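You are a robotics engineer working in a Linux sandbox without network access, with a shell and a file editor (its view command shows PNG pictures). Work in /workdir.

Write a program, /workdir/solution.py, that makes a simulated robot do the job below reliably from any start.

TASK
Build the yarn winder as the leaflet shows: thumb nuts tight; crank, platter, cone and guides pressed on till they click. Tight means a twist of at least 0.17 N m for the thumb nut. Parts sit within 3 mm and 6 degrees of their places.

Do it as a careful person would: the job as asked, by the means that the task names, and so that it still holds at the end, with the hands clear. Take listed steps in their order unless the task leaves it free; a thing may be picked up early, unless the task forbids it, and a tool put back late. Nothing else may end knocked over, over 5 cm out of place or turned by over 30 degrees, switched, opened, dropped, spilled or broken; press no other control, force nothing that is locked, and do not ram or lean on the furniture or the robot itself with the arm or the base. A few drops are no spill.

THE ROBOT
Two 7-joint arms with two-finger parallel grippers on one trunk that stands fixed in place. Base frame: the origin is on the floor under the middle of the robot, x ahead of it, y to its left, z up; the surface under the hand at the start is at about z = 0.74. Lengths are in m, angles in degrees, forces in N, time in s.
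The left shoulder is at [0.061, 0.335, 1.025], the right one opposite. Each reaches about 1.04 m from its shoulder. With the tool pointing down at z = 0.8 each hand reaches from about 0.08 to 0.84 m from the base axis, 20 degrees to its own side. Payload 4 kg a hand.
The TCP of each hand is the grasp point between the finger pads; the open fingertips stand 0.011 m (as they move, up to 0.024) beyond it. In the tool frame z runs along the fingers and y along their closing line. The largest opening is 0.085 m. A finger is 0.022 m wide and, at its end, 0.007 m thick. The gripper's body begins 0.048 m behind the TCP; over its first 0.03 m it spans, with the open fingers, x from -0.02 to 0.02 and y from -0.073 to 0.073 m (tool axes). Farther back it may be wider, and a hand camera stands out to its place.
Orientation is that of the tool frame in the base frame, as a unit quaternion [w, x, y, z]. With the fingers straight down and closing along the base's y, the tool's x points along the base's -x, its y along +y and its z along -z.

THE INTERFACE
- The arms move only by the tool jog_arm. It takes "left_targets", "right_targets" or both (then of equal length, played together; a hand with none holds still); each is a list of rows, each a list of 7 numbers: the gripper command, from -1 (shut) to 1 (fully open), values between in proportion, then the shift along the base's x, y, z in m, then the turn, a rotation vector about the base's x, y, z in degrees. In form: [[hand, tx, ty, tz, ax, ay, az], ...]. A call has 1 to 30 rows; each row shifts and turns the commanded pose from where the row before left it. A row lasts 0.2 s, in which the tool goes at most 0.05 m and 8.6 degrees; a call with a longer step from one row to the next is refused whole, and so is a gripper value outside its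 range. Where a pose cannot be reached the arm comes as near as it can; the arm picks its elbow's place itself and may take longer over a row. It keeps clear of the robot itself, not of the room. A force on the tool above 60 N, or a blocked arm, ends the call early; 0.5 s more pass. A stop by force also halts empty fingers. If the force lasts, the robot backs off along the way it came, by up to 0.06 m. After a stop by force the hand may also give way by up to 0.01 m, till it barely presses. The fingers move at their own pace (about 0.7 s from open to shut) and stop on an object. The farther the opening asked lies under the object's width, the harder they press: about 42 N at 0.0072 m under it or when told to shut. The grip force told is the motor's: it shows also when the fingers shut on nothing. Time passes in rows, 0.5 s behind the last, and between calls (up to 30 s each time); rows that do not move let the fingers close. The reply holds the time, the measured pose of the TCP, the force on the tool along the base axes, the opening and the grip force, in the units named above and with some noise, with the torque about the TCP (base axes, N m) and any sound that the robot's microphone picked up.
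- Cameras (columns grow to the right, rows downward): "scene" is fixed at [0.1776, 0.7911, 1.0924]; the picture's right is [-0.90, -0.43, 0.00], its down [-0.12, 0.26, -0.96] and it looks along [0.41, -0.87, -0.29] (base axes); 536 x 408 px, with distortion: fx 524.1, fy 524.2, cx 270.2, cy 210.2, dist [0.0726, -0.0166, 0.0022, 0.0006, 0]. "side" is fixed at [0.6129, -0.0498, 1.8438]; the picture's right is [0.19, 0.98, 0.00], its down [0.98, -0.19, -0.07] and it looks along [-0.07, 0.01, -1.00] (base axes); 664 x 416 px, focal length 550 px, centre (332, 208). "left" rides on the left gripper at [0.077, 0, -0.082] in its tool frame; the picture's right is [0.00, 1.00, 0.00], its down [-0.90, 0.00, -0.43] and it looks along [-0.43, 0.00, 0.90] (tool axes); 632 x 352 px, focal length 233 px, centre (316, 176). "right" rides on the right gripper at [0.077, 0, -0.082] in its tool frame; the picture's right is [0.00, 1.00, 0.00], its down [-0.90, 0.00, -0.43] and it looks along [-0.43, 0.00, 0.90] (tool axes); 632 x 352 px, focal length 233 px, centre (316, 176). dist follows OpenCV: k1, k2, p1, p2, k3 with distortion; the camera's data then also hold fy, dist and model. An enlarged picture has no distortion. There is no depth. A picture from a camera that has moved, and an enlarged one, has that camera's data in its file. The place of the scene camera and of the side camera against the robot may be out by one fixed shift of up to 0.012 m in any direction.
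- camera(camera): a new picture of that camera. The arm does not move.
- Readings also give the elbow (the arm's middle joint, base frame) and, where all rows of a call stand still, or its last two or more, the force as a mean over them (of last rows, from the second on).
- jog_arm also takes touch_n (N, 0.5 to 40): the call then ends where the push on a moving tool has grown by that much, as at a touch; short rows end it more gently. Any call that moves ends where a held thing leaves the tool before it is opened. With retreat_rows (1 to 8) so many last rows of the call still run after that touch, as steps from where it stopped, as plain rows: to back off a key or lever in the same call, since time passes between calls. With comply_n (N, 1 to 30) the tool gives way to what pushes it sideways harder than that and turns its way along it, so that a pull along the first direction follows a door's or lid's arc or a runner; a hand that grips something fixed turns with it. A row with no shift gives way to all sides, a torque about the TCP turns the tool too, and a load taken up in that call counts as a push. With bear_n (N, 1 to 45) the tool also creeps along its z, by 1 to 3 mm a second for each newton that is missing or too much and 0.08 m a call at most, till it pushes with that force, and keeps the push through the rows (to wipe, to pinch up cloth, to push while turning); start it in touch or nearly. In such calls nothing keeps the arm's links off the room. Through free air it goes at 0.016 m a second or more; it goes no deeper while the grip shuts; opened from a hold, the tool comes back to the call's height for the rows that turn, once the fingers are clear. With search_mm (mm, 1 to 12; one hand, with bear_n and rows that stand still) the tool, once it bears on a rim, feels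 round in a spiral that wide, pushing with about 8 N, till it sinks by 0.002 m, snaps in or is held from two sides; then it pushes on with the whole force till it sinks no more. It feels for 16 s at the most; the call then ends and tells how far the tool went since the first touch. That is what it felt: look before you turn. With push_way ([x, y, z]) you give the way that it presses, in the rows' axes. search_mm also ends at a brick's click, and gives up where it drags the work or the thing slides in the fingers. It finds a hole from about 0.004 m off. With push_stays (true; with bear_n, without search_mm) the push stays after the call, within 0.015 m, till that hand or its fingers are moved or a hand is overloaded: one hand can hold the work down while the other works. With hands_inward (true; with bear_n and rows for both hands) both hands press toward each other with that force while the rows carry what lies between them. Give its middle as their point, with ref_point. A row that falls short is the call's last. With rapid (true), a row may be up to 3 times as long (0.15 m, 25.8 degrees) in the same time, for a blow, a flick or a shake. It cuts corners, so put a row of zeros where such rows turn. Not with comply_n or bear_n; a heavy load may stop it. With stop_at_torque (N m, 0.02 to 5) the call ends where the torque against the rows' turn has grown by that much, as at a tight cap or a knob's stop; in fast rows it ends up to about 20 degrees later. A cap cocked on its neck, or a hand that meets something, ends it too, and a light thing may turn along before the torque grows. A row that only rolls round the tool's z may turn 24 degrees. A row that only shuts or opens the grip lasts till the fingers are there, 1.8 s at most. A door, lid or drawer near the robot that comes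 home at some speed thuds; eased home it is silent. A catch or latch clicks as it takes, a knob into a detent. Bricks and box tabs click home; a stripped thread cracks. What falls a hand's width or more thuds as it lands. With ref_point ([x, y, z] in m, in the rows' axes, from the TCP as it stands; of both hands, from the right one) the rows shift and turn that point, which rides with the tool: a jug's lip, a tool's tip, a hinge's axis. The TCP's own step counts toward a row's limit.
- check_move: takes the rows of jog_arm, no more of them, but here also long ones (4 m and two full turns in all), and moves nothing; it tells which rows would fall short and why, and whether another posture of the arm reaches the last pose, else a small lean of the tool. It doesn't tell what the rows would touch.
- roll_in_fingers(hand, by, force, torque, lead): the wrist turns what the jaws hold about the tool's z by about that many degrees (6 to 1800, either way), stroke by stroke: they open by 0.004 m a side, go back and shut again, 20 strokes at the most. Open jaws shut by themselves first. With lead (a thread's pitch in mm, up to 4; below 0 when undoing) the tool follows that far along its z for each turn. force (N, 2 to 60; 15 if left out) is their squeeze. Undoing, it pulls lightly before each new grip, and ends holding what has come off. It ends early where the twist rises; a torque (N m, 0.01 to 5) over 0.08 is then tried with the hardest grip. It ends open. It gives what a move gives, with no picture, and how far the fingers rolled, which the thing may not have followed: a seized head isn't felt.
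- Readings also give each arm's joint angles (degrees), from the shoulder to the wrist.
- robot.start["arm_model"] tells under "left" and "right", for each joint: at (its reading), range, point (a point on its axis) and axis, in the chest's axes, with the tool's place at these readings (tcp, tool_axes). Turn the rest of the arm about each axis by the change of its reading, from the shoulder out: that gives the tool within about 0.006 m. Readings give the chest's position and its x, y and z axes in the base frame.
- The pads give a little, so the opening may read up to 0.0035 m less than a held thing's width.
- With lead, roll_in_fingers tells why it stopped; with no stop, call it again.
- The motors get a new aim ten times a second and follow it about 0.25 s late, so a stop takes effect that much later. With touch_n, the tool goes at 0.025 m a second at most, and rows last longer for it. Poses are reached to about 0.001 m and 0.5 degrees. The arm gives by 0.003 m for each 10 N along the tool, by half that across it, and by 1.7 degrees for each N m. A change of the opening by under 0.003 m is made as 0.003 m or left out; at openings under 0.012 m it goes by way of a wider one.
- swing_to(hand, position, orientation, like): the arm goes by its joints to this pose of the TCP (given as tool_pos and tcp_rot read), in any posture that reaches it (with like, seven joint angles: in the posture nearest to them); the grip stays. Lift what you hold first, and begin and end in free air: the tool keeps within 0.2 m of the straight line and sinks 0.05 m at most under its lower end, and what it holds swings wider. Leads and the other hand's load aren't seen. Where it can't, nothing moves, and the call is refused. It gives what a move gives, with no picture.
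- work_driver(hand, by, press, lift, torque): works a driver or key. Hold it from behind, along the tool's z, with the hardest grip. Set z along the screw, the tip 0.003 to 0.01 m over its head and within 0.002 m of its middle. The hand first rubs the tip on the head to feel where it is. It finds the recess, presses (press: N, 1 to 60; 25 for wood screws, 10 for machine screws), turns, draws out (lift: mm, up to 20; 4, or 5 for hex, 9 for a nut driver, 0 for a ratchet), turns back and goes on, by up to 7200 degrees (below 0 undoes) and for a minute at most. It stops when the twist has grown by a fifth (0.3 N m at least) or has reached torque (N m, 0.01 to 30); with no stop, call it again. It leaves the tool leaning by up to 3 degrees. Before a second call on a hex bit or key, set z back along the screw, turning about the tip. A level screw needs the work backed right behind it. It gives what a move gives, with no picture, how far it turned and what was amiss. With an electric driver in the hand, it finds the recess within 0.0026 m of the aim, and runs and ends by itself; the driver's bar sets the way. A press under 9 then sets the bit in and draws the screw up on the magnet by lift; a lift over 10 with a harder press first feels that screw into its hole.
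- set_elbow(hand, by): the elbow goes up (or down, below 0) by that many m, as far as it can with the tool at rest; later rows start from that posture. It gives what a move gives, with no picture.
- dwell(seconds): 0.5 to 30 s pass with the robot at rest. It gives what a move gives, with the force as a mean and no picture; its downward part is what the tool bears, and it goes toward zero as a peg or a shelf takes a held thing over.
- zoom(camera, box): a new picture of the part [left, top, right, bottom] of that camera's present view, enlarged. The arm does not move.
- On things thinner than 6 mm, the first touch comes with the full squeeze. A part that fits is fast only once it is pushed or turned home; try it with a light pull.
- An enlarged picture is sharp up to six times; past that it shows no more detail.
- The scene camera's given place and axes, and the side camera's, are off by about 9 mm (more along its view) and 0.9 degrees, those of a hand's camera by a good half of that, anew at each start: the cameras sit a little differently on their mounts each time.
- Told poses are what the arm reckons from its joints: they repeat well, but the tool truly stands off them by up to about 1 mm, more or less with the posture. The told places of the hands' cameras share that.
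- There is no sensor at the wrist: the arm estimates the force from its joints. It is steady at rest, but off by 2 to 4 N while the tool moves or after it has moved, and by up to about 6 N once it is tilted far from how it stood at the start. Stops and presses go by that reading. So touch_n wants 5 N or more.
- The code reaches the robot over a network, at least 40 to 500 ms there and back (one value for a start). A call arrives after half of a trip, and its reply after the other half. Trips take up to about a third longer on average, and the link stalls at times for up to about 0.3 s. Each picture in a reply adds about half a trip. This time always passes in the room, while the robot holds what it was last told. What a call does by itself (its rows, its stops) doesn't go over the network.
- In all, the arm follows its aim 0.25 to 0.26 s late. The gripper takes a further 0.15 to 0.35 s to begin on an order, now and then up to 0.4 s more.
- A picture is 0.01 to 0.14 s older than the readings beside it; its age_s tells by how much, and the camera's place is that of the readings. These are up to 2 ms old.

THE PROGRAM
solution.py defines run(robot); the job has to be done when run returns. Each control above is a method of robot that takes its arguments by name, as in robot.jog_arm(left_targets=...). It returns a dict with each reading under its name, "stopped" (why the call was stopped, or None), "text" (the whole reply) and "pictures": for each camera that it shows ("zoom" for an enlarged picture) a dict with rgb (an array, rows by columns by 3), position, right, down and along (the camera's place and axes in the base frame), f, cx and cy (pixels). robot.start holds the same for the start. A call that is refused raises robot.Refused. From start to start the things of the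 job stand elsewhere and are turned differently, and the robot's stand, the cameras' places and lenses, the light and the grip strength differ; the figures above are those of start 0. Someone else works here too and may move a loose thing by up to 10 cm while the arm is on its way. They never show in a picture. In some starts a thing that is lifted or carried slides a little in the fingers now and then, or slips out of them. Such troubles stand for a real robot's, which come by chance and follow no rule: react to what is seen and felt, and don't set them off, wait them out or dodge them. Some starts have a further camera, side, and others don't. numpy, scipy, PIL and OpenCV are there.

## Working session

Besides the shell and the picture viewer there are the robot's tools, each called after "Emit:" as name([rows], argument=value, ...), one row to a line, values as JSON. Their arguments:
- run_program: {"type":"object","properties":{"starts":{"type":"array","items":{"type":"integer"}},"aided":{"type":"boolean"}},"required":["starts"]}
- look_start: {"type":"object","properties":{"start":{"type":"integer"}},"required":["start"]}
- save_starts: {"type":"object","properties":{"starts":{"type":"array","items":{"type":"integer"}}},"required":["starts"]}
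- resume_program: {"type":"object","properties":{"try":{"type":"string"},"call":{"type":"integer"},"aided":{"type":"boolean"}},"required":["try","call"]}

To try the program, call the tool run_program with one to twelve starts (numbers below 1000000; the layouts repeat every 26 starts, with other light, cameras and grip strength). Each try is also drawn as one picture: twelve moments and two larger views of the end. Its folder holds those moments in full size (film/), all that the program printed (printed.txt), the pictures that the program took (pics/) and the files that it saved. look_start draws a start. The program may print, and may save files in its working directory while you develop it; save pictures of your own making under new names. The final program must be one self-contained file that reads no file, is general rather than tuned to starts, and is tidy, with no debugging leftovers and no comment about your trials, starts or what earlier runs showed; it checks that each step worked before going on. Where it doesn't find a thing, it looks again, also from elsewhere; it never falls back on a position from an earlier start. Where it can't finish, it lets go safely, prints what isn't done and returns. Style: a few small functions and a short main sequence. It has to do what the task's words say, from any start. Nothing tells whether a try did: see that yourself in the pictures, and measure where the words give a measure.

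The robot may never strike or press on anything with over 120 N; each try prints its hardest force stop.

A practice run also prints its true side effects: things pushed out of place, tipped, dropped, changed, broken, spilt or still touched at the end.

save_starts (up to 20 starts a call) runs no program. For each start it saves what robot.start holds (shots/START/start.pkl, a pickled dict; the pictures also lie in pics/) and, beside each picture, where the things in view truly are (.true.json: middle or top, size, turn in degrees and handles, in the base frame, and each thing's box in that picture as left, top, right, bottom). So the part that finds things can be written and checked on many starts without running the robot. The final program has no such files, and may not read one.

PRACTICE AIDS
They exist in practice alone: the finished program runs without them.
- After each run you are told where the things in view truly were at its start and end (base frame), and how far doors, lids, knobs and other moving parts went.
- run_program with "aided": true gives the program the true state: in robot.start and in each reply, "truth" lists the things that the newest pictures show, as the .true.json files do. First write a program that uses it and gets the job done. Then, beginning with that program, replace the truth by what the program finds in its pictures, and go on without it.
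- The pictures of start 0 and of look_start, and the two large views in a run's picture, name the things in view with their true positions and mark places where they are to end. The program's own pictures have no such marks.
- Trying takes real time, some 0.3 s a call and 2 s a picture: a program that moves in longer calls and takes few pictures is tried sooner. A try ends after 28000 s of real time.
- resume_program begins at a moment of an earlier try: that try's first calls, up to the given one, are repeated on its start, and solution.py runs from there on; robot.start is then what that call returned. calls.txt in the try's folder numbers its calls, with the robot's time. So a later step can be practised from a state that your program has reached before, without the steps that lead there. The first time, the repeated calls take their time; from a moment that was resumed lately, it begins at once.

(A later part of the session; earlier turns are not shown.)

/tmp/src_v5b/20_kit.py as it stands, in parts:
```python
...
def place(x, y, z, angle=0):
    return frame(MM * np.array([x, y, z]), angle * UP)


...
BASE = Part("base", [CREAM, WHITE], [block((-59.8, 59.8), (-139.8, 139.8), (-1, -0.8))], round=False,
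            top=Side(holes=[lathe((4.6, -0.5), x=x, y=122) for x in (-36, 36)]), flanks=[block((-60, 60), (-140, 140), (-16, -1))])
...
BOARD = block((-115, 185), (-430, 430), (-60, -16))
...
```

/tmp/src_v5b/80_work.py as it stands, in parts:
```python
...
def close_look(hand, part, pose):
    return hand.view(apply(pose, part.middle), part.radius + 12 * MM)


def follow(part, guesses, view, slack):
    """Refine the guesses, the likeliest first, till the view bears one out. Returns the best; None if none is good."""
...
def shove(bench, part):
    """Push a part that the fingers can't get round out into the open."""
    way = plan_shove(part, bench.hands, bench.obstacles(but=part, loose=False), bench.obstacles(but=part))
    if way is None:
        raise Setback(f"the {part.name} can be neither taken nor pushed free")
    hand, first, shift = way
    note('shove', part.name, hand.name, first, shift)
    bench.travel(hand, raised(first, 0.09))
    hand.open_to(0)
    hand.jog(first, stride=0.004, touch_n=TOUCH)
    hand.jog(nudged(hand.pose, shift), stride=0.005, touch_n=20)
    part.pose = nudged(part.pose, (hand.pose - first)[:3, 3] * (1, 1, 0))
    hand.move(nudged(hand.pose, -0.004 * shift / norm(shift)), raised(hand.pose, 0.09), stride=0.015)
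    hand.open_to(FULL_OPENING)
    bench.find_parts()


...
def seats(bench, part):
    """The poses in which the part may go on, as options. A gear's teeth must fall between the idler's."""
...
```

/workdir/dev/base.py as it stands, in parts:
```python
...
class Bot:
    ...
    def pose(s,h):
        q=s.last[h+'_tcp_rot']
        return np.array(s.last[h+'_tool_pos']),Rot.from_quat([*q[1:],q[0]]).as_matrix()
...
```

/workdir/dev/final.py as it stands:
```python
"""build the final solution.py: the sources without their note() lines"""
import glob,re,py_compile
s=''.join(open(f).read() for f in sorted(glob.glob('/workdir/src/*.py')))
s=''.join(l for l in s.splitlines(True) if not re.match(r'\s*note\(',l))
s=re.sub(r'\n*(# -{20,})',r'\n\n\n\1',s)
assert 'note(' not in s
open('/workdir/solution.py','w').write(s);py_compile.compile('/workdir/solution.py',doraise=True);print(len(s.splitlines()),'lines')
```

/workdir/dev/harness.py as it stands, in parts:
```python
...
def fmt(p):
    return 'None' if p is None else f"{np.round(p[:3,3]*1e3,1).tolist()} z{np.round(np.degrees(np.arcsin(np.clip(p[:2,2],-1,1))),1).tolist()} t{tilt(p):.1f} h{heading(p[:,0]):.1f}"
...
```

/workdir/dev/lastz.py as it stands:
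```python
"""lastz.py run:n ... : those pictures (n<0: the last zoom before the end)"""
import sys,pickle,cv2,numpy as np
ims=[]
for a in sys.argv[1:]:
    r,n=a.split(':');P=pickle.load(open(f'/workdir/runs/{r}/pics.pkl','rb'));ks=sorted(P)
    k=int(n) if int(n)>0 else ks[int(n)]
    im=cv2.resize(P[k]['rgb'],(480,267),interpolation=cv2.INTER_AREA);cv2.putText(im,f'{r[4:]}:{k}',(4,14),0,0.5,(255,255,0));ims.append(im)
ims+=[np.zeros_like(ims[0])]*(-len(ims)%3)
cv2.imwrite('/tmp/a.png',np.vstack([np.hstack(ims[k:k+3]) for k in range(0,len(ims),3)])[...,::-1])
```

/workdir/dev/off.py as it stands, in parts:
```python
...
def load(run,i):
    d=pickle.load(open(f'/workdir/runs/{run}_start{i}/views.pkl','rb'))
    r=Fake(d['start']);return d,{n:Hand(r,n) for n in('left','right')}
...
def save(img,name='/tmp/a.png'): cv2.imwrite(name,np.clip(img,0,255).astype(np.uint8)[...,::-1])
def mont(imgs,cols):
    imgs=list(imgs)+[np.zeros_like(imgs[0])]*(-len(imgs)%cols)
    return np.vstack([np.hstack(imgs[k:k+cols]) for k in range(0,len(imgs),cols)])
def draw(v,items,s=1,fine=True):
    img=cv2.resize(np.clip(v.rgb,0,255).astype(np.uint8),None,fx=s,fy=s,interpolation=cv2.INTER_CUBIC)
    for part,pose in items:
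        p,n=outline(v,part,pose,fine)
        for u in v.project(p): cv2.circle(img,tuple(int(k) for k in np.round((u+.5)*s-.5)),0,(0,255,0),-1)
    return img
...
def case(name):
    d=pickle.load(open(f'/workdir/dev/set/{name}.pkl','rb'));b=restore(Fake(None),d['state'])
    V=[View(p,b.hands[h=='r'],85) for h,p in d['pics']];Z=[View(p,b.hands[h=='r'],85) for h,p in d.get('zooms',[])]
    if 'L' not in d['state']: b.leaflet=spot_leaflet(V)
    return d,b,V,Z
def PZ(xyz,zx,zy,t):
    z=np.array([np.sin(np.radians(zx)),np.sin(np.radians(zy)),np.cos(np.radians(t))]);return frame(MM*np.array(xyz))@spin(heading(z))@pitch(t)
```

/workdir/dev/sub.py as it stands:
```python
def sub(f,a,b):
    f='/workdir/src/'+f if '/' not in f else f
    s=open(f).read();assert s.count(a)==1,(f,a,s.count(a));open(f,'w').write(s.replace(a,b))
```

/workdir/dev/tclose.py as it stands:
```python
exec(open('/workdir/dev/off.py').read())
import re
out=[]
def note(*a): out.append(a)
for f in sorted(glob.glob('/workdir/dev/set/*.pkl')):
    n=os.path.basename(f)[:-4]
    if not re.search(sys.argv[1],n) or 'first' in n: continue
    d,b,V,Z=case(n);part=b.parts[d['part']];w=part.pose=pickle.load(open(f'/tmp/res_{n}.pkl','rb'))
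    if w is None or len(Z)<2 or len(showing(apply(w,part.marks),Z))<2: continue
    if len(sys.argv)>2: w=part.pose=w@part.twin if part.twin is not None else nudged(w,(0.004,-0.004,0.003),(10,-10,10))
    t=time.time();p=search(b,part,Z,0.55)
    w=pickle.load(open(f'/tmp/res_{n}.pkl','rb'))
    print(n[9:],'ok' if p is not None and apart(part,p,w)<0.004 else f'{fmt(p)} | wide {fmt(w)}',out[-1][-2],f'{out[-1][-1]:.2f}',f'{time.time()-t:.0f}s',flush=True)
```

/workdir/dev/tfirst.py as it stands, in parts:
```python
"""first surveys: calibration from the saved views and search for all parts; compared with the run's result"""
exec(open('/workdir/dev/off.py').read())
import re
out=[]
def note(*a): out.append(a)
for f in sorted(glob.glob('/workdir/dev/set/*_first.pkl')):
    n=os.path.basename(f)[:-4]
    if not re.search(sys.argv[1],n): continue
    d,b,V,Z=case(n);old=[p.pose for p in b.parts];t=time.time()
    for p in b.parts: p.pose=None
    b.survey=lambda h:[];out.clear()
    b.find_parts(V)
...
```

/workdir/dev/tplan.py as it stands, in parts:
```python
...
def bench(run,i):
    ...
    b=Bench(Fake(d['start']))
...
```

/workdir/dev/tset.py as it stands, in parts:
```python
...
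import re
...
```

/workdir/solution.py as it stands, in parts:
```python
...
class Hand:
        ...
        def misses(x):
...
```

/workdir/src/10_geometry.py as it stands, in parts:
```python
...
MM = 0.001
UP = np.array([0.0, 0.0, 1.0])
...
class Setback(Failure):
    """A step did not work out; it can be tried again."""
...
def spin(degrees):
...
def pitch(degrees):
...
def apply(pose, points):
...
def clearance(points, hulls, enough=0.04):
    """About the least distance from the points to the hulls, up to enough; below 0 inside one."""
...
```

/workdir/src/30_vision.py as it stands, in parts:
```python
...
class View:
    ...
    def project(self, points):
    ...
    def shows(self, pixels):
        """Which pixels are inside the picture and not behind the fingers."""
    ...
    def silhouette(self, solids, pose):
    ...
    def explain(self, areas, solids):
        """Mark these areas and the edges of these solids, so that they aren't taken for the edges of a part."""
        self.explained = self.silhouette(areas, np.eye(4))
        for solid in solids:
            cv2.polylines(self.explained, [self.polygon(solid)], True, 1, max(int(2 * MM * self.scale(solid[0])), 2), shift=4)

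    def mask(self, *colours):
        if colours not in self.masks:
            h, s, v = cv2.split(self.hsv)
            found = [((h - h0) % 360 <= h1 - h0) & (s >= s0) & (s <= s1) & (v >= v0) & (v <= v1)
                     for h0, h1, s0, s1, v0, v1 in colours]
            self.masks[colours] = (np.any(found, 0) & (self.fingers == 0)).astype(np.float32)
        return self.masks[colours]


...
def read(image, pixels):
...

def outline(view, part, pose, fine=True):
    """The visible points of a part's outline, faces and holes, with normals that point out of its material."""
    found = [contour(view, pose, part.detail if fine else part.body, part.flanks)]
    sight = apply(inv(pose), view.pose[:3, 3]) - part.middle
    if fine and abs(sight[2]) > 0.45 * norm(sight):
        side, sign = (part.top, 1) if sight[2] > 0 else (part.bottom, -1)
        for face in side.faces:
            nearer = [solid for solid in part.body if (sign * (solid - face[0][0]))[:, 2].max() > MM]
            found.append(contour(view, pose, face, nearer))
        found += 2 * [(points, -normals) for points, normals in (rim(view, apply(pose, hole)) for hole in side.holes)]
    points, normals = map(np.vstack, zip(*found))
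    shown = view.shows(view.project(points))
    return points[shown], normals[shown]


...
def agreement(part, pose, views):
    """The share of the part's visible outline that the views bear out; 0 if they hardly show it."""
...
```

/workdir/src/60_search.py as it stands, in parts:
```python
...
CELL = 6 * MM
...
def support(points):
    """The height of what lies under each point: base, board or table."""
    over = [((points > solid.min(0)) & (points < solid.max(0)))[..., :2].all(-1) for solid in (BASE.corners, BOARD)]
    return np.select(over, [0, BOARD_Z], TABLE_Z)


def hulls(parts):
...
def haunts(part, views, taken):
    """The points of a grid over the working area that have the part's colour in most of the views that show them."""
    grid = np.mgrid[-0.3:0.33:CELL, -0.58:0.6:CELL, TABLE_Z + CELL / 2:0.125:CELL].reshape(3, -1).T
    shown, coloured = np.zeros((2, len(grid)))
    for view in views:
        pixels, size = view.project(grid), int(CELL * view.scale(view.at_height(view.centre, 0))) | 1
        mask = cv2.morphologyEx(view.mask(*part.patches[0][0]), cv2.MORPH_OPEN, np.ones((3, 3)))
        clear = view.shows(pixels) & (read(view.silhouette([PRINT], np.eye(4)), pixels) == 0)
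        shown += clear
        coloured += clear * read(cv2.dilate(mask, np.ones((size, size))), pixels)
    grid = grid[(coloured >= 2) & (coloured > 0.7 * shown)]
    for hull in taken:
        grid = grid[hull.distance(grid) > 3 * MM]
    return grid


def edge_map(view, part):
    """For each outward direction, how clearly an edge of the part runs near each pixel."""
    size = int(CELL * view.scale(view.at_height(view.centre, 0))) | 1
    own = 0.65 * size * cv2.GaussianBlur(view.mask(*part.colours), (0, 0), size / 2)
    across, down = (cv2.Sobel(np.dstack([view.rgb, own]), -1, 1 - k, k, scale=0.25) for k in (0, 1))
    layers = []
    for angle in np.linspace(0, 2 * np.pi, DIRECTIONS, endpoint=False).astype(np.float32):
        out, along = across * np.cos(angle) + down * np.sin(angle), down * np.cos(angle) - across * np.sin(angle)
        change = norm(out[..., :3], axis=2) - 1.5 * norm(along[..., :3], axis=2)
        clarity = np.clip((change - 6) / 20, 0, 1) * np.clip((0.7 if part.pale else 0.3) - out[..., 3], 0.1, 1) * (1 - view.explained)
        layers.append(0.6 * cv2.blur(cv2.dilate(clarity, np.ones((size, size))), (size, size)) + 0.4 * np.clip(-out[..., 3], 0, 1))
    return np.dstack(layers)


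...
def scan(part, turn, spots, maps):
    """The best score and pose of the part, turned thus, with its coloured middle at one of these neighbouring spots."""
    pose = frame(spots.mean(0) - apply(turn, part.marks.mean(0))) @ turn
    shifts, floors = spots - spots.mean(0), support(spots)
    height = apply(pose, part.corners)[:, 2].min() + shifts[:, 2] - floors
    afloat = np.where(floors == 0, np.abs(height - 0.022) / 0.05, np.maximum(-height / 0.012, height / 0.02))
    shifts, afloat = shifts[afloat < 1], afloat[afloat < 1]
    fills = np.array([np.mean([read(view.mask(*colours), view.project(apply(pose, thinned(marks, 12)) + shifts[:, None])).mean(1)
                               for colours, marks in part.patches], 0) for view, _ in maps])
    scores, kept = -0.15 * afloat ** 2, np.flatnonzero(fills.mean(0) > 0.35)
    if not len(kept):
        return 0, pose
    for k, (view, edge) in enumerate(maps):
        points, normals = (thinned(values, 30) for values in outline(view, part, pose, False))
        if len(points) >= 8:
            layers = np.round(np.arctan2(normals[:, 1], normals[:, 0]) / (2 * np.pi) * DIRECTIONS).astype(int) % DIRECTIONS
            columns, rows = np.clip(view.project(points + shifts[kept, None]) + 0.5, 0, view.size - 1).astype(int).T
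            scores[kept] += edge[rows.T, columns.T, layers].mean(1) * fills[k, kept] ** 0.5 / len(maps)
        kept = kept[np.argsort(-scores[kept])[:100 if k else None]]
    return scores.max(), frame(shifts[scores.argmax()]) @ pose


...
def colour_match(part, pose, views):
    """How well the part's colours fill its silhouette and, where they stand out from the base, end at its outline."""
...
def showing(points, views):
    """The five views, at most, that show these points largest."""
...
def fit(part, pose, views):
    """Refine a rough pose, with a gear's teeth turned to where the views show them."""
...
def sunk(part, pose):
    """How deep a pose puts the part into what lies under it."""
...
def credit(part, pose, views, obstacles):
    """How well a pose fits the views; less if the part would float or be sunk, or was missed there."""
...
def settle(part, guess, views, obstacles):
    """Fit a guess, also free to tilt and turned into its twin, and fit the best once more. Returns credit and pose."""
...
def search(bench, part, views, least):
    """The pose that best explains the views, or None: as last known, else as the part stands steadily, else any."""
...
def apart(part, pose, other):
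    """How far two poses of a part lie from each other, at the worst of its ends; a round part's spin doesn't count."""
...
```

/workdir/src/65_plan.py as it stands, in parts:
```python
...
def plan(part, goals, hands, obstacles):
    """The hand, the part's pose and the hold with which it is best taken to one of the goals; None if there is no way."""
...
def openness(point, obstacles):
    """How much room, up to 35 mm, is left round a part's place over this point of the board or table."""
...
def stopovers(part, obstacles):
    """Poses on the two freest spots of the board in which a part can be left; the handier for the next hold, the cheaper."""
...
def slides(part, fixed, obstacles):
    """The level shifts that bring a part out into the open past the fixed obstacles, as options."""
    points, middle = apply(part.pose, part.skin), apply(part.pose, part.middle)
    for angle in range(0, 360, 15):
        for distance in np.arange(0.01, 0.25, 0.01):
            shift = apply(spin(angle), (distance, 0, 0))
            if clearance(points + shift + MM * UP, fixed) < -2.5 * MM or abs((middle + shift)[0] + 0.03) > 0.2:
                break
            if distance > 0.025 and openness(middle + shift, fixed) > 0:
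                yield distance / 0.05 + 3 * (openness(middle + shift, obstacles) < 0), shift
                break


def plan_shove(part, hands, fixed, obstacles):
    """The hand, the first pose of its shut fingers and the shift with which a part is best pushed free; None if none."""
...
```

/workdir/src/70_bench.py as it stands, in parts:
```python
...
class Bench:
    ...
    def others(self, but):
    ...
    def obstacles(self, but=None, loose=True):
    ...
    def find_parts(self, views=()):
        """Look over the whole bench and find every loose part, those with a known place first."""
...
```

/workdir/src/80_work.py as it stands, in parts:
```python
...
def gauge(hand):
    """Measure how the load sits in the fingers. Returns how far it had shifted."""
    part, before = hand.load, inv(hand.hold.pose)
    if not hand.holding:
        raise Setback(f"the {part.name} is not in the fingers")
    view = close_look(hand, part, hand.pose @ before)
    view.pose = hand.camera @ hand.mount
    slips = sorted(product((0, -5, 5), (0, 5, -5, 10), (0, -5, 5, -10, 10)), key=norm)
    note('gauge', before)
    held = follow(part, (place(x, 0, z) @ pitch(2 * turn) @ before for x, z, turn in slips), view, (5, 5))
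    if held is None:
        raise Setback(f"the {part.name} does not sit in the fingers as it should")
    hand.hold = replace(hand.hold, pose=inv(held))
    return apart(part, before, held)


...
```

View /tmp/a.png

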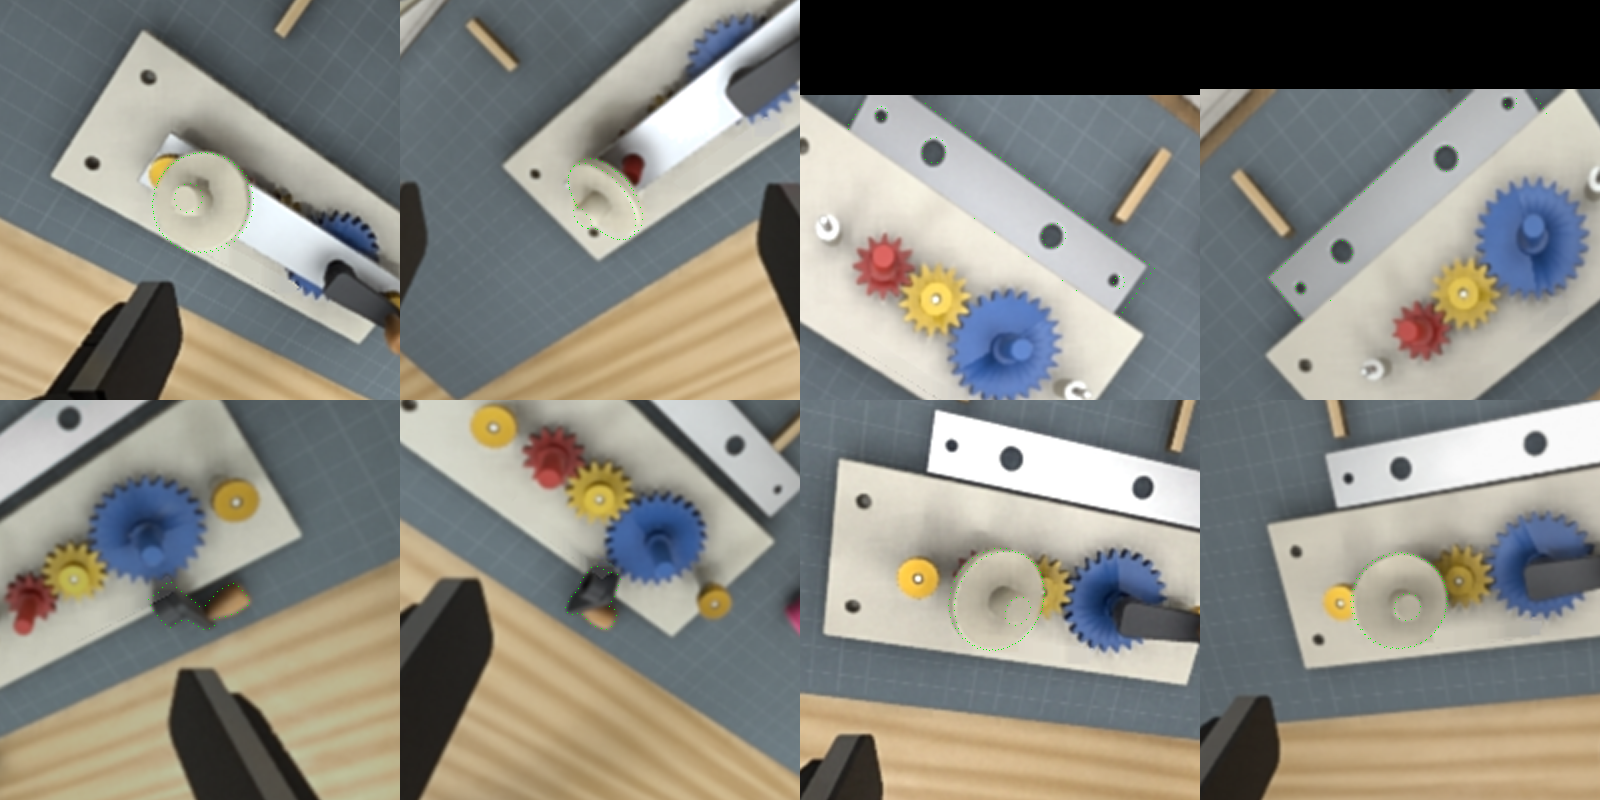

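```bash
cd /workdir; python3 - <<'E'
exec(open('/workdir/dev/sub.py').read())
sub('60_search.py','''    for view in views:
        view.explain([bench.leaflet.corners] * part.pale, (BASE.body + [hull.corners for hull in taken]) * part.pale)
''','''    straight = BASE.body + [hull.corners for hull in hulls(other for other in bench.others(but=part) if not other.round)]
    for view in views:
        view.explain([bench.leaflet.corners] * part.pale, straight * part.pale)
''')
E
export OMP_NUM_THREADS=1; (python3 dev/tset.py '020_start.*_(far|platter)|22_right-thumb-nut3' > /tmp/o1.txt 2>&1 &) ; timeout 570 python3 dev/tset.py '019_start.*_(far|platter)' > /tmp/o2.txt; sleep 100; cat /tmp/o1.txt /tmp/o2.txt | sed 's/ z\[[^]]*\]//; s/| old.*\(any\|stands\)/\1/' | cut -c1-120
```

```text
start13_far-yarn-guide1 [96.4, 230.8, -9.0] t88.8 h-117.7 any 0.67 (17980, 19) 56s
start13_platter1 same stands 0.76 (21500, 23) 8s
start14_far-yarn-guide1 same stands 0.93 (22149, 25) 15s
start14_platter1 same stands 0.93 (24455, 22) 13s
start22_right-thumb-nut3 same stands 0.89 (52, 2) 6s
start23_far-yarn-guide1 [22.1, 338.2, -11.7] t87.0 h-141.9 stands 0.83 (25235, 23) 15s
start23_far-yarn-guide4 [24.1, 179.0, -5.2] t91.0 h45.9 any 0.63 (18267, 15) 85s
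start23_platter1 same stands 0.79 (17792, 14) 12s
start25_far-yarn-guide1 same stands 0.79 (18128, 18) 12s
start25_platter1 same stands 0.97 (23242, 21) 11s
start3_far-yarn-guide1 [43.7, 151.9, -13.8] t11.0 h-71.4 any 0.70 (19890, 15) 73s
start3_platter1 same stands 0.91 (23716, 23) 10s
start6_far-yarn-guide1 [91.2, 225.8, -9.0] t89.1 h-112.1 stands 0.76 (18743, 22) 12s
start6_platter2 same stands 0.96 (25077, 26) 10s
start7_far-yarn-guide1 same stands 0.79 (29411, 24) 11s
start7_platter1 same stands 0.86 (22335, 18) 11s
start16_far-yarn-guide1 [55.8, 167.7, -5.1] t60.2 h-126.9 any 0.64 (32168, 25) 88s
start16_platter1 [-1.5, 44.0, 48.7] t33.2 h-7.6 stands 0.80 (26777, 26) 14s
start17_far-yarn-guide1 [71.7, 206.4, -14.4] t75.6 h-102.9 stands 0.81 (31276, 33) 17s
start17_platter1 [-61.5, 5.0, -2.4] t47.9 h17.5 stands 0.89 (26458, 33) 14s
start18_far-yarn-guide1 [90.4, 301.3, -13.6] t85.5 h-72.8 any 0.64 (28843, 21) 102s
start18_platter1 [-0.3, 37.4, 46.8] t25.3 h54.8 stands 0.76 (15412, 14) 12s
start19_far-yarn-guide1 [146.9, 224.3, -14.3] t87.7 h-136.7 any 0.67 (19572, 19) 76s
start19_platter1 [-0.7, 125.4, -0.6] t0.0 h20.8 stands 0.95 (19699, 21) 9s
start20_far-yarn-guide1 same stands 0.86 (23053, 24) 13s
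start20_platter1 [-17.9, -283.0, 18.8] t140.6 h51.9 stands 0.94 (18431, 16) 10s
start21_far-yarn-guide1 [126.1, 166.6, -11.8] t86.8 h-42.9 stands 0.83 (30217, 26) 13s
start21_platter1 [17.4, 153.5, 22.5] t178.3 h174.5 stands 0.98 (28392, 25) 11s
```

```bash
cd /workdir; export OMP_NUM_THREADS=1; (python3 dev/tfirst.py '020' > /tmp/o1.txt 2>&1 &) ; timeout 570 python3 dev/tclose.py '(far|platter|plate1)' 2>&1 | sed 's/ z\[[^]]*\]//g' | cut -c1-130; cat /tmp/o1.txt | cut -c1-200
```

```text
16_gear-plate1 ok hint 1.03 0s
17_gear-plate1 ok hint 1.02 0s
18_gear-plate1 ok hint 1.06 0s
19_gear-plate1 [94.1, -16.8, -9.6] t20.4 h-1.3 | wide [92.3, -16.3, -9.3] t13.1 h-1.2 hint 1.03 0s
20_far-yarn-guide1 ok hint 0.83 0s
20_gear-plate1 ok hint 1.01 0s
20_platter1 ok stands 0.75 2s
21_gear-plate1 [82.7, -20.3, 2.0] t9.8 h-0.1 | wide [84.6, -20.6, -1.4] t7.8 h1.4 hint 1.03 0s
13_gear-plate1 ok hint 1.06 0s
13_platter1 ok any 0.72 17s
14_far-yarn-guide1 [78.4, 176.8, -12.6] t88.1 h-171.0 | wide [78.3, 177.4, -13.4] t85.4 h-113.7 hint 0.88 0s
14_gear-plate1 ok hint 1.03 0s
14_platter1 ok hint 0.75 0s
22_gear-plate1 ok hint 1.05 0s
23_gear-plate1 None | wide [77.3, -6.7, -9.9] t6.4 h-1.7 any 0.55 51s
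23_platter1 ok any 0.71 14s
25_far-yarn-guide1 [76.5, 308.7, -12.6] t86.9 h117.7 | wide [76.4, 308.6, -8.4] t88.0 h77.9 hint 0.83 0s
25_gear-plate1 ok hint 1.06 0s
25_platter1 ok hint 0.82 0s
3_gear-plate1 ok hint 1.06 0s
3_platter1 ok hint 0.80 0s
6_gear-plate1 ok hint 1.06 0s
6_platter2 ok hint 0.83 0s
7_far-yarn-guide1 ok hint 0.88 0s
7_gear-plate1 ok hint 0.97 0s
7_platter1 ok any 0.68 9s
```

```bash
cd /workdir; python3 - <<'E'
exec(open('/workdir/dev/sub.py').read())
sub('30_vision.py','''    shown = view.shows(view.project(points))
    return points[shown], normals[shown]
''','''    shown = view.shows(view.project(points)) & ~(fine & behind_base(view, points))
    return points[shown], normals[shown]
''')
sub('30_vision.py','''def outline(view, part''','''def behind_base(view, points):
    eye, heights = view.pose[:3, 3], points[:, 2:]
    level = points + (eye - points) * heights / np.minimum(heights - eye[2], -MM)  # where the sight lines pass its top
    return (points[:, 2] < -3 * MM) & (np.abs(level[:, :2]) < BASE.corners.max(0)[:2] + MM).all(1)


def outline(view, part''')
sub('80_work.py','''    part, before = hand.load, inv(hand.hold.pose)
    if not hand.holding:
        raise Setback(f"the {part.name} is not in the fingers")
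    view = close_look(hand, part, hand.pose @ before)
    view.pose = hand.camera @ hand.mount
''','''    part, before = hand.load, inv(hand.hold.pose)
    if not hand.holding:
        raise Setback(f"the {part.name} is not in the fingers")
    view = close_look(hand, part, hand.pose @ before)
''')
sub('80_work.py','''    held = follow(part, (place(x, 0, z) @ pitch(2 * turn) @ before for x, z, turn in slips), view, (5, 5))
    if held is None:
        raise Setback(f"the {part.name} does not sit in the fingers as it should")
    hand.hold = replace(hand.hold, pose=inv(held))
    return apart(part, before, held)
''','''    found = follow(part, (view.tool @ place(x, 0, z) @ pitch(2 * turn) @ before for x, z, turn in slips), view, (5, 5))
    if found is None:
        raise Setback(f"the {part.name} does not sit in the fingers as it should")
    hand.hold = replace(hand.hold, pose=inv(found) @ view.tool)
    return apart(part, view.tool @ before, found)
''')
E
grep -n "spot_base" -A3 src/70_bench.py | head -8; export OMP_NUM_THREADS=1; python3 dev/tset.py '020_start23_gear-plate1|17_crank|19_right-thumb-nut1|17_platter'| sed 's/ z\[[^]]*\]//g' | cut -c1-130; python3 dev/tclose.py '23_gear-plate1'; python3 dev/lastz.py 020_start23:172 020_start23:175; grep -n zoom runs/020_start23/log.txt | awk -F'[: ]' '$2>153 && $2<200'; cat /tmp/o1.txt | cut -c1-200
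```

```text
64:            pose = spot_base(self.look(hand, (0, y, 0), 0.42, roll))
65-            if pose is not None:
66-                for each in self.hands:
67-                    each.bench = each.bench @ pose
start17_crank1 [-53.4, -38.7, 19.4] t91.3 h-175.0 | old None None any 0.56 (839, 10) 91s
start17_platter1 [-61.4, 5.0, -2.3] t48.0 h5.5 | old None None stands 0.89 (26458, 33) 8s
start19_right-thumb-nut1 [24.6, -162.0, -9.0] t30.9 h-36.4 | old [  24.2 -167.3  -16.2] 0.8 any 0.73 (346, 6) 11s
start23_gear-plate1 [77.3, -6.7, -9.9] t6.1 h-1.7 | old [ 81.4  -7.5 -21.4] 0.0 any 0.76 (13477, 18) 52s
23_gear-plate1 None | wide [77.3, -6.7, -9.9] z[5.3, 3.1] t6.1 h-1.7 any 0.55 38s
270:184 zoom r
273:187 zoom r
020_start13_first ['1.00s', '0.87s', '0.90s', '1.05s', '1.04s', '1.01s', '0.70a', '0.93s', '0.97s', '0.90s', '0.83s'] [] 266sTraceback (most recent call last):
  File "/workdir/dev/lastz.py", line 7, in <module>
    im=cv2.resize(P[k]['rgb'],(480,267),interpolation=cv2.INTER_AREA);cv2.putText(im,f'{r[4:]}:{k}',(4,14),0,0.5,(255,255,0));ims.append(im)
                  ~^^^
KeyError: 172
```

```bash
cd /workdir; cat > /tmp/v1.py <<'E'
exec(open('/workdir/dev/off.py').read())
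n='020_start23_gear-plate1'
d,b,V,Z=case(n);part=b.parts[d['part']];p=pickle.load(open(f'/tmp/res_{n}.pkl','rb'))
obs=b.obstacles(part)
for v in Z: v.explain([b.leaflet.corners],BASE.body)
ims=[draw(v,[(part,p)]) for v in Z]
for g in (p,p@part.twin,PZ((80,-7,-16),0,0,0)):
    q=fit(part,g,Z);print(fmt(q),agreement(part,q,Z),colour_match(part,q,Z),credit(part,q,Z,obs),sunk(part,q))
s,q=settle(part,p,Z,obs)
ims+=[draw(v,[(part,q)]) for v in Z]
save(mont(ims,2))
E
python3 /tmp/v1.py
```

```text
[79.5, -5.9, -17.4] z[-1.0, 0.0] t1.0 h-0.1 1.0 0.82810676 0.21311026763891142 0.017837793502812595
[79.5, -6.1, -17.4] z[-2.1, -0.2] t2.2 h179.9 0.7683682 0.8149664 -0.17151101596467763 0.018497583962939795
[79.4, -5.9, -17.4] z[-0.0, -0.0] t0.0 h-0.1 1.0 0.82810676 0.2659250040430624 0.017381498774729574
```

View /tmp/a.png

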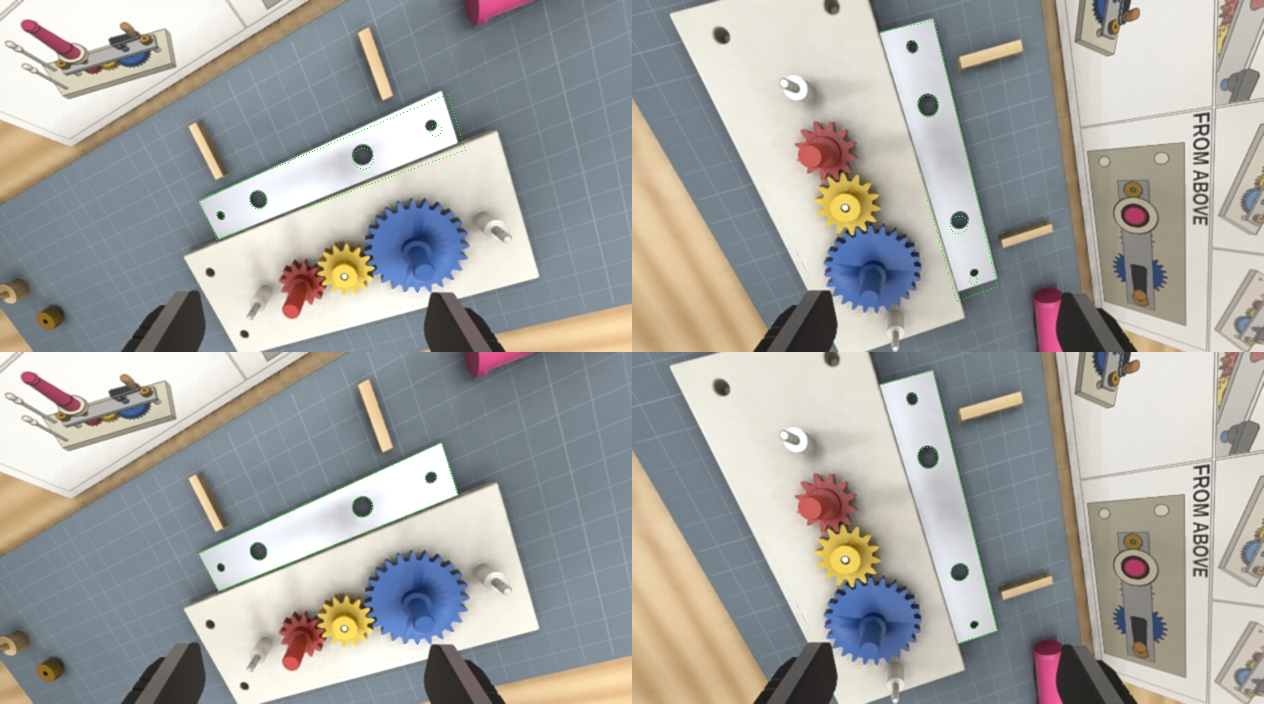

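```bash
cd /workdir; python3 - <<'E'
exec(open('/workdir/dev/sub.py').read())
sub('60_search.py','''    """The height of what lies under each point: base, board or table."""
    over = [((points > solid.min(0)) & (points < solid.max(0)))[..., :2].all(-1) for solid in (BASE.corners, BOARD)]
''','''    """The height of what lies under each point: base, board or table. Their very edges don't count."""
    over = [(np.minimum(points - solid.min(0), solid.max(0) - points)[..., :2] > 3 * MM).all(-1) for solid in (BASE.corners, BOARD)]
''')
sub('30_vision.py','''~(fine & behind_base(view, points))''','''~(behind_base(view, points) & (fine and part is not BASE))''')
sub('65_plan.py','''    for angle in range(0, 360, 15):
        for distance in np.arange(0.01, 0.25, 0.01):
            shift = apply(spin(angle), (distance, 0, 0))
            if clearance(points + shift + MM * UP, fixed) < -2.5 * MM or abs((middle + shift)[0] + 0.03) > 0.2:
                break
            if distance > 0.025 and openness(middle + shift, fixed) > 0:
''','''    rubbing = min(clearance(points + MM * UP, fixed), 0) - 2.5 * MM
    for angle in range(0, 360, 15):
        for distance in np.arange(0.01, 0.25, 0.01):
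            shift = apply(spin(angle), (distance, 0, 0))
            if clearance(points + shift + MM * UP, fixed) < rubbing:
                break
            if distance > 0.025 and openness(middle + shift, fixed) > 0 and abs((middle + shift)[0] + 0.03) < 0.2:
''')
E
cat > /tmp/v2.py <<'E'
exec(open('/workdir/dev/off.py').read())
for n,g in (('020_start23_gear-plate1',None),('020_start22_right-thumb-nut3',None),('020_start13_far-yarn-guide1',None),('020_start6_far-yarn-guide1',None),('020_start3_far-yarn-guide1',None),('019_start19_far-yarn-guide1',None),('019_start17_crank1',None)):
    d,b,V,Z=case(n);part=b.parts[d['part']];part.pose=pickle.load(open(f'/tmp/res_{n}.pkl','rb'))
    if len(Z)==2 and len(showing(apply(part.pose,part.marks),Z))==2:
        q=search(b,part,Z,0.5);print(' close',fmt(q));part.pose=part.pose if q is None else q
    obs=b.obstacles(but=part);t=time.time()
    w=plan(part,seats(b,part),b.hands,obs);kind='direct'
    if w is None: w=plan(part,stopovers(part,obs),b.hands,obs);kind='stop'
    if w is None:
        w=plan_shove(part,b.hands,b.obstacles(but=part,loose=False),obs)
        print(n,'shove',w and (w[0].name,fmt(w[1]),w[2]),time.time()-t)
    else: print(n,kind,w[0].name,w[2].width,fmt(w[1]@w[2].pose),time.time()-t)
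E
OMP_NUM_THREADS=1 python3 /tmp/v2.py; cat /tmp/o1.txt | cut -c1-200
```

```text
 close [79.5, -5.9, -17.4] z[-1.0, 0.0] t1.0 h-0.1
020_start23_gear-plate1 shove ('right', '[79.4, -132.7, 9.7] z[-0.0, 0.0] t180.0 h-0.0', array([0.  , 0.18, 0.  ])) 8.418647527694702
 close [188.2, 236.1, -5.1] z[-32.8, 57.2] t90.5 h-145.9
020_start22_right-thumb-nut3 shove ('left', '[186.3, 222.0, 27.0] z[24.0, -0.0] t156.0 h32.3', array([-0.025 ,  0.0433,  0.    ])) 21.531856775283813
020_start13_far-yarn-guide1 direct left 8 [148.9, 198.3, 12.3] z[0.7, -1.1] t178.7 h-31.9 3.639338970184326
020_start6_far-yarn-guide1 direct left 8 [145.7, 196.3, 11.8] z[3.0, 4.0] t175.0 h-26.9 3.7414941787719727
020_start3_far-yarn-guide1 direct left 16 [43.5, 131.4, 91.5] z[0.1, 11.0] t169.0 h-56.2 1.0097136497497559
019_start19_far-yarn-guide1 direct left 8 [170.3, 176.3, 11.7] z[6.7, 1.1] t173.2 h-61.3 5.4082701206207275
019_start17_crank1 direct right 19.2 [-88.5, -78.6, 15.7] z[6.1, 12.1] t166.4 h97.3 10.639786958694458
020_start13_first ['1.00s', '0.87s', '0.90s', '1.05s', '1.04s', '1.01s', '0.70a', '0.93s', '0.97s', '0.90s', '0.83s'] [] 266s
020_start14_first ['1.04s', '0.87s', '0.88a', '1.05s', '1.04s', '0.75a', '0.83s', '0.96s', '1.00s', '0.87s', '0.82s'] [] 144s
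```

```bash
cd /workdir; pkill -f tfirst; python3 - <<'E'
exec(open('/workdir/dev/sub.py').read())
sub('80_work.py','''    if way is None:
        raise Setback(f"the {part.name} can be neither''','''    if way is None:
        part.misses.append((part.pose, part.pose))
        raise Setback(f"the {part.name} can be neither''')
E
python3 dev/final.py; python3 -m pyflakes solution.py 2>&1 | head; python3 - <<'E'
import ast,re
s=open('/workdir/solution.py').read();t=ast.parse(s)
names=[n.name for n in ast.walk(t) if isinstance(n,(ast.FunctionDef,ast.ClassDef))]+[x.id for n in t.body if isinstance(n,ast.Assign) for tg in n.targets for x in ast.walk(tg) if isinstance(x,ast.Name)]
print([n for n in names if len(re.findall(r'\b'+n+r'\b',s))<2 and not n.startswith('__')])
print(max(map(len,s.splitlines())),sum(len(l)>130 for l in s.splitlines()))
E
cp -r src /tmp/src_v6
```

```text
1549 lines
python3.13: No module named pyflakes
['run']
143 6
```

Emit:
run_program(starts=[26,27,28,29,30,31,32,33,34,35,36,37])

```text
start 26: the simulator could not run this start; take another

start 27: the simulator could not run this start; take another

start 28: the program did not end by itself; ended at 103 s after 46 calls; force stops 0; side effects: none; picture: runs/021_start28/film.png
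truly, at the start (base frame, m): large gear middle [0.573, -0.094, 0.775], turned 20.0 degrees; idler gear middle [0.597, 0.405, 0.76], turned 17.0 degrees; small gear middle [0.486, 0.358, 0.775], turned 179.0 degrees; gear plate middle [0.723, 0.102, 0.765], turned -90.0 degrees; thumb nut middle [0.767, 0.399, 0.757], turned 165.0 degrees; yarn guide middle [0.683, 0.485, 0.803], turned -90.0 degrees; thumb nut middle [0.653, -0.159, 0.757], turned 6.0 degrees; yarn guide middle [0.683, -0.265, 0.803], turned -90.0 degrees; crank middle [0.46, -0.162, 0.757], turned 101.0 degrees; platter middle [0.508, 0.443, 0.769], turned -115.0 degrees; winding cone middle [0.738, -0.099, 0.768], turned 66.0 degrees; winder base middle [0.588, 0.11, 0.779], turned -90.0 degrees; yarn winder board middle [0.623, 0.11, 0.753], turned -90.0 degrees; pink tray middle [0.558, -0.445, 0.751], turned 0.0 degrees; yarn winder leaflet middle [0.87, 0.11, 0.873], turned -90.0 degrees
truly, at the end (base frame, m): large gear middle [0.573, -0.094, 0.775], turned 20.0 degrees; idler gear middle [0.597, 0.405, 0.76], turned 17.0 degrees; small gear middle [0.486, 0.358, 0.775], turned 179.0 degrees; gear plate middle [0.723, 0.102, 0.765], turned -90.0 degrees; thumb nut middle [0.767, 0.399, 0.757], turned 165.0 degrees; yarn guide middle [0.683, 0.485, 0.803], turned -90.0 degrees; thumb nut middle [0.653, -0.159, 0.757], turned 6.0 degrees; yarn guide middle [0.683, -0.265, 0.803], turned -90.0 degrees; crank middle [0.46, -0.162, 0.757], turned 101.0 degrees; platter middle [0.508, 0.443, 0.769], turned -115.0 degrees; winding cone middle [0.738, -0.099, 0.768], turned 66.0 degrees; pincushion middle [0.328, -0.65, 0.757], turned -90.0 degrees; pink tray middle [0.558, -0.445, 0.751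], turned 0.0 degrees

start 29: the simulator could not run this start; take another

start 30: the simulator could not run this start; take another

start 31: the simulator could not run this start; take another

start 32: the simulator could not run this start; take another

start 33: the simulator could not run this start; take another

start 34: the simulator could not run this start; take another

start 35: the simulator could not run this start; take another

start 36: the simulator could not run this start; take another

start 37: the simulator could not run this start; take another
```

```bash
cd /workdir; ls runs | grep 021; ls -la runs/021_start28 | head -20; cat runs/021_start28/printed.txt | tail -20; tail -4 runs/021_start28/calls.txt | cut -c1-200; free -m; df -h /workdir /tmp | cat; ps aux --sort=-rss | head -5 | cut -c1-150; du -sh runs
```

```text
021_start26
021_start27
021_start28
021_start29
021_start30
021_start31
021_start32
021_start33
021_start34
021_start35
021_start36
021_start37
total 1348
drwxr-xr-x  4 agent agent    4096 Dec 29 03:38 .
drwxr-xr-x 76 agent agent    4096 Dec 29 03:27 ..
-rw-r--r--  1 agent agent     802 Jan  1  1970 calls.txt
drwxr-xr-x  2 agent agent    4096 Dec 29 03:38 film
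-rw-r--r--  1 agent agent 1278114 Jan  1  1970 film.png
drwxr-xr-x  2 agent agent    4096 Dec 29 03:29 pics
-rw-r--r--  1 agent agent       0 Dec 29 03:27 printed.txt
-rw-r--r--  1 agent agent   75303 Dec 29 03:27 solution.py
43 97.0 s camera
44 101.5 s swing_to
45 102.8 s dwell
46 103.1 s camera
               total        used        free      shared  buff/cache   available
Mem:            3984         305        3739          13         127        3678
Swap:              0           0           0
Filesystem      Size  Used Avail Use% Mounted on
/dev/vda        252G  9.7G   72G  12% /
/dev/vda        252G  9.7G   72G  12% /
USER       PID %CPU %MEM    VSZ   RSS TTY      STAT START   TIME COMMAND
root         1  0.4  0.3  67052 14408 ?        S<Ll Dec28   4:19 /process_api --firecracker-init --addr 0.0.0.0:2024 --max-ws-buffer-size 32768 --bloc
agent    18143  0.0  0.1   7112  4236 ?        R    03:45   0:00 ps aux --sort=-rss
agent    18145  0.0  0.0   7696  3380 ?        S    03:45   0:00 cut -c1-150
7.3G	runs
```

```bash
cd /workdir; dmesg 2>/dev/null | tail -8 | cut -c1-200; for s in 26 27 28 29 37; do echo $s $(ls runs/021_start$s) $(ls runs/021_start$s/pics 2>/dev/null | wc -l) $(ls -lt --time-style=full-iso runs/021_start$s/pics 2>/dev/null | sed -n 2p | cut -c30-); done; cat > /tmp/m.py <<'E'
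import resource
exec(open('/workdir/dev/off.py').read())
def rss(t): print(t,resource.getrusage(resource.RUSAGE_SELF).ru_maxrss//1024,'MB',time.process_time(),flush=True)
rss('import')
d,b,V,Z=case('020_start14_first');rss('views')
for p in b.parts: p.pose=None
b.survey=lambda h:[]
def note(*a):
    if a[0]=='search': rss(a[1]+' '+a[3])
b.find_parts(V);rss('end')
E
python3 /tmp/m.py
```

```text
26 pics printed.txt solution.py 34 96 1970-01-01 00:00:00.000000000 +0000 000_left.json
27 pics printed.txt solution.py 34 96 1970-01-01 00:00:00.000000000 +0000 000_left.json
28 calls.txt film film.png pics printed.txt solution.py 34 96 1970-01-01 00:00:00.000000000 +0000 000_left.json
29 pics printed.txt solution.py 34 95 1970-01-01 00:00:00.000000000 +0000 000_left.json
37 pics printed.txt solution.py 34 95 1970-01-01 00:00:00.000000000 +0000 000_left.json
import 98 MB 1.627925963
views 177 MB 2.765510007
idler gear stands 348 MB 11.923690853
small gear stands 360 MB 23.254842241
large gear any 370 MB 64.064430015
gear plate stands 378 MB 74.696770071
left thumb nut stands 388 MB 81.415455302
right thumb nut any 388 MB 96.669689106
crank stands 413 MB 101.575926036
platter stands 441 MB 112.938232144
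winding cone stands 451 MB 118.8590126
far yarn guide stands 462 MB 131.63157464
near yarn guide stands 462 MB 144.94255916
end 462 MB 144.942904539
```

```bash
cd /workdir; python3 - <<'E'
exec(open('/workdir/dev/sub.py').read())
sub('30_vision.py','''            self.masks[colours] = (np.any(found, 0) & (self.fingers == 0)).astype(np.float32)
        return self.masks[colours]''','''            self.masks[colours] = (np.any(found, 0) & (self.fingers == 0)).astype(np.float32)
        return self.masks[colours]''')
sub('30_vision.py','''        self.explained = self.silhouette(areas, np.eye(4))
''','''        self.masks, self.explained = {}, self.silhouette(areas, np.eye(4))
''')
sub('60_search.py','''    return np.dstack(layers)''','''    return np.dstack(layers).astype(np.float16)''')
sub('60_search.py','''edge[rows.T, columns.T, layers].mean(1)''','''edge[rows.T, columns.T, layers].mean(1, float)''')
sub('60_search.py','''0.125:CELL].reshape(3, -1).T''','''0.125:CELL].reshape(3, -1).T''')
E
sed -i 's/^b.find_parts(V);/import cProfile;cProfile.run("b.find_parts(V)","\/tmp\/prof");/' /tmp/m.py; OMP_NUM_THREADS=1 python3 /tmp/m.py; python3 -c "
import pstats;pstats.Stats('/tmp/prof').sort_stats('cumtime').print_stats(26)" | tail -30 | cut -c1-130
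```

```text
import 98 MB 1.396484023
views 177 MB 2.888402091
idler gear stands 298 MB 14.348643052
small gear stands 298 MB 27.980060039
large gear any 298 MB 83.737791221
gear plate stands 299 MB 96.17491276
left thumb nut stands 299 MB 103.387180808
right thumb nut any 299 MB 121.015678368
crank stands 314 MB 125.850444479
platter stands 314 MB 139.061288243
winding cone stands 314 MB 144.799475842
far yarn guide stands 314 MB 158.335578257
near yarn guide stands 314 MB 171.98977514
end 314 MB 171.991392557

   ncalls  tottime  percall  cumtime  percall filename:lineno(function)
        1    0.000    0.000  169.169  169.169 {built-in method builtins.exec}
        1    0.000    0.000  169.169  169.169 <string>:1(<module>)
        1    0.001    0.001  169.169  169.169 src:1164(find_parts)
       11    0.023    0.002  169.168   15.379 src:899(search)
      232    0.005    0.000   93.796    0.404 src:886(settle)
      612    0.004    0.000   93.776    0.153 src:888(rated)
      496    0.016    0.000   86.104    0.174 src:859(fit)
    39834    0.988    0.000   80.182    0.002 src:403(outline)
       13    0.220    0.017   75.136    5.780 src:807(guesses)
    56461    1.500    0.000   72.152    0.001 src:390(contour)
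     1180    0.988    0.001   51.300    0.043 src:440(refine)
   433727   12.111    0.000   47.672    0.000 src:376(rim)
     2000    0.160    0.000   39.237    0.020 src:465(agreement)
170678/143494    0.060    0.000   34.234    0.000 {built-in method builtins.max}
     1504    0.008    0.000   34.184    0.023 src:865(<lambda>)
  1083289   12.063    0.000   34.004    0.000 src:324(project)
      156    6.675    0.043   32.300    0.207 src:756(edge_map)
     7828    4.923    0.001   26.971    0.003 src:774(scan)
    57575    0.482    0.000   18.234    0.000 src:345(silhouette)
  1419551   17.357    0.000   17.357    0.000 {method 'reduce' of 'numpy.ufunc' objects}
   436863    1.633    0.000   14.616    0.000 src:341(polygon)
  2334328   12.608    0.000   12.907    0.000 src:70(apply)
   184892    3.602    0.000   11.851    0.000 src:371(read)
```

```bash
cd /workdir; python3 - <<'E'
exec(open('/workdir/dev/sub.py').read())
sub('30_vision.py','''"""Mark these areas and the edges of these solids, so that they aren't taken for the edges of a part."""''','''"""Start afresh for the next part: mark these areas and the edges of these solids as not its own."""''')
E
python3 dev/final.py; cp -r src /tmp/src_v7
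```

```text
1549 lines
```

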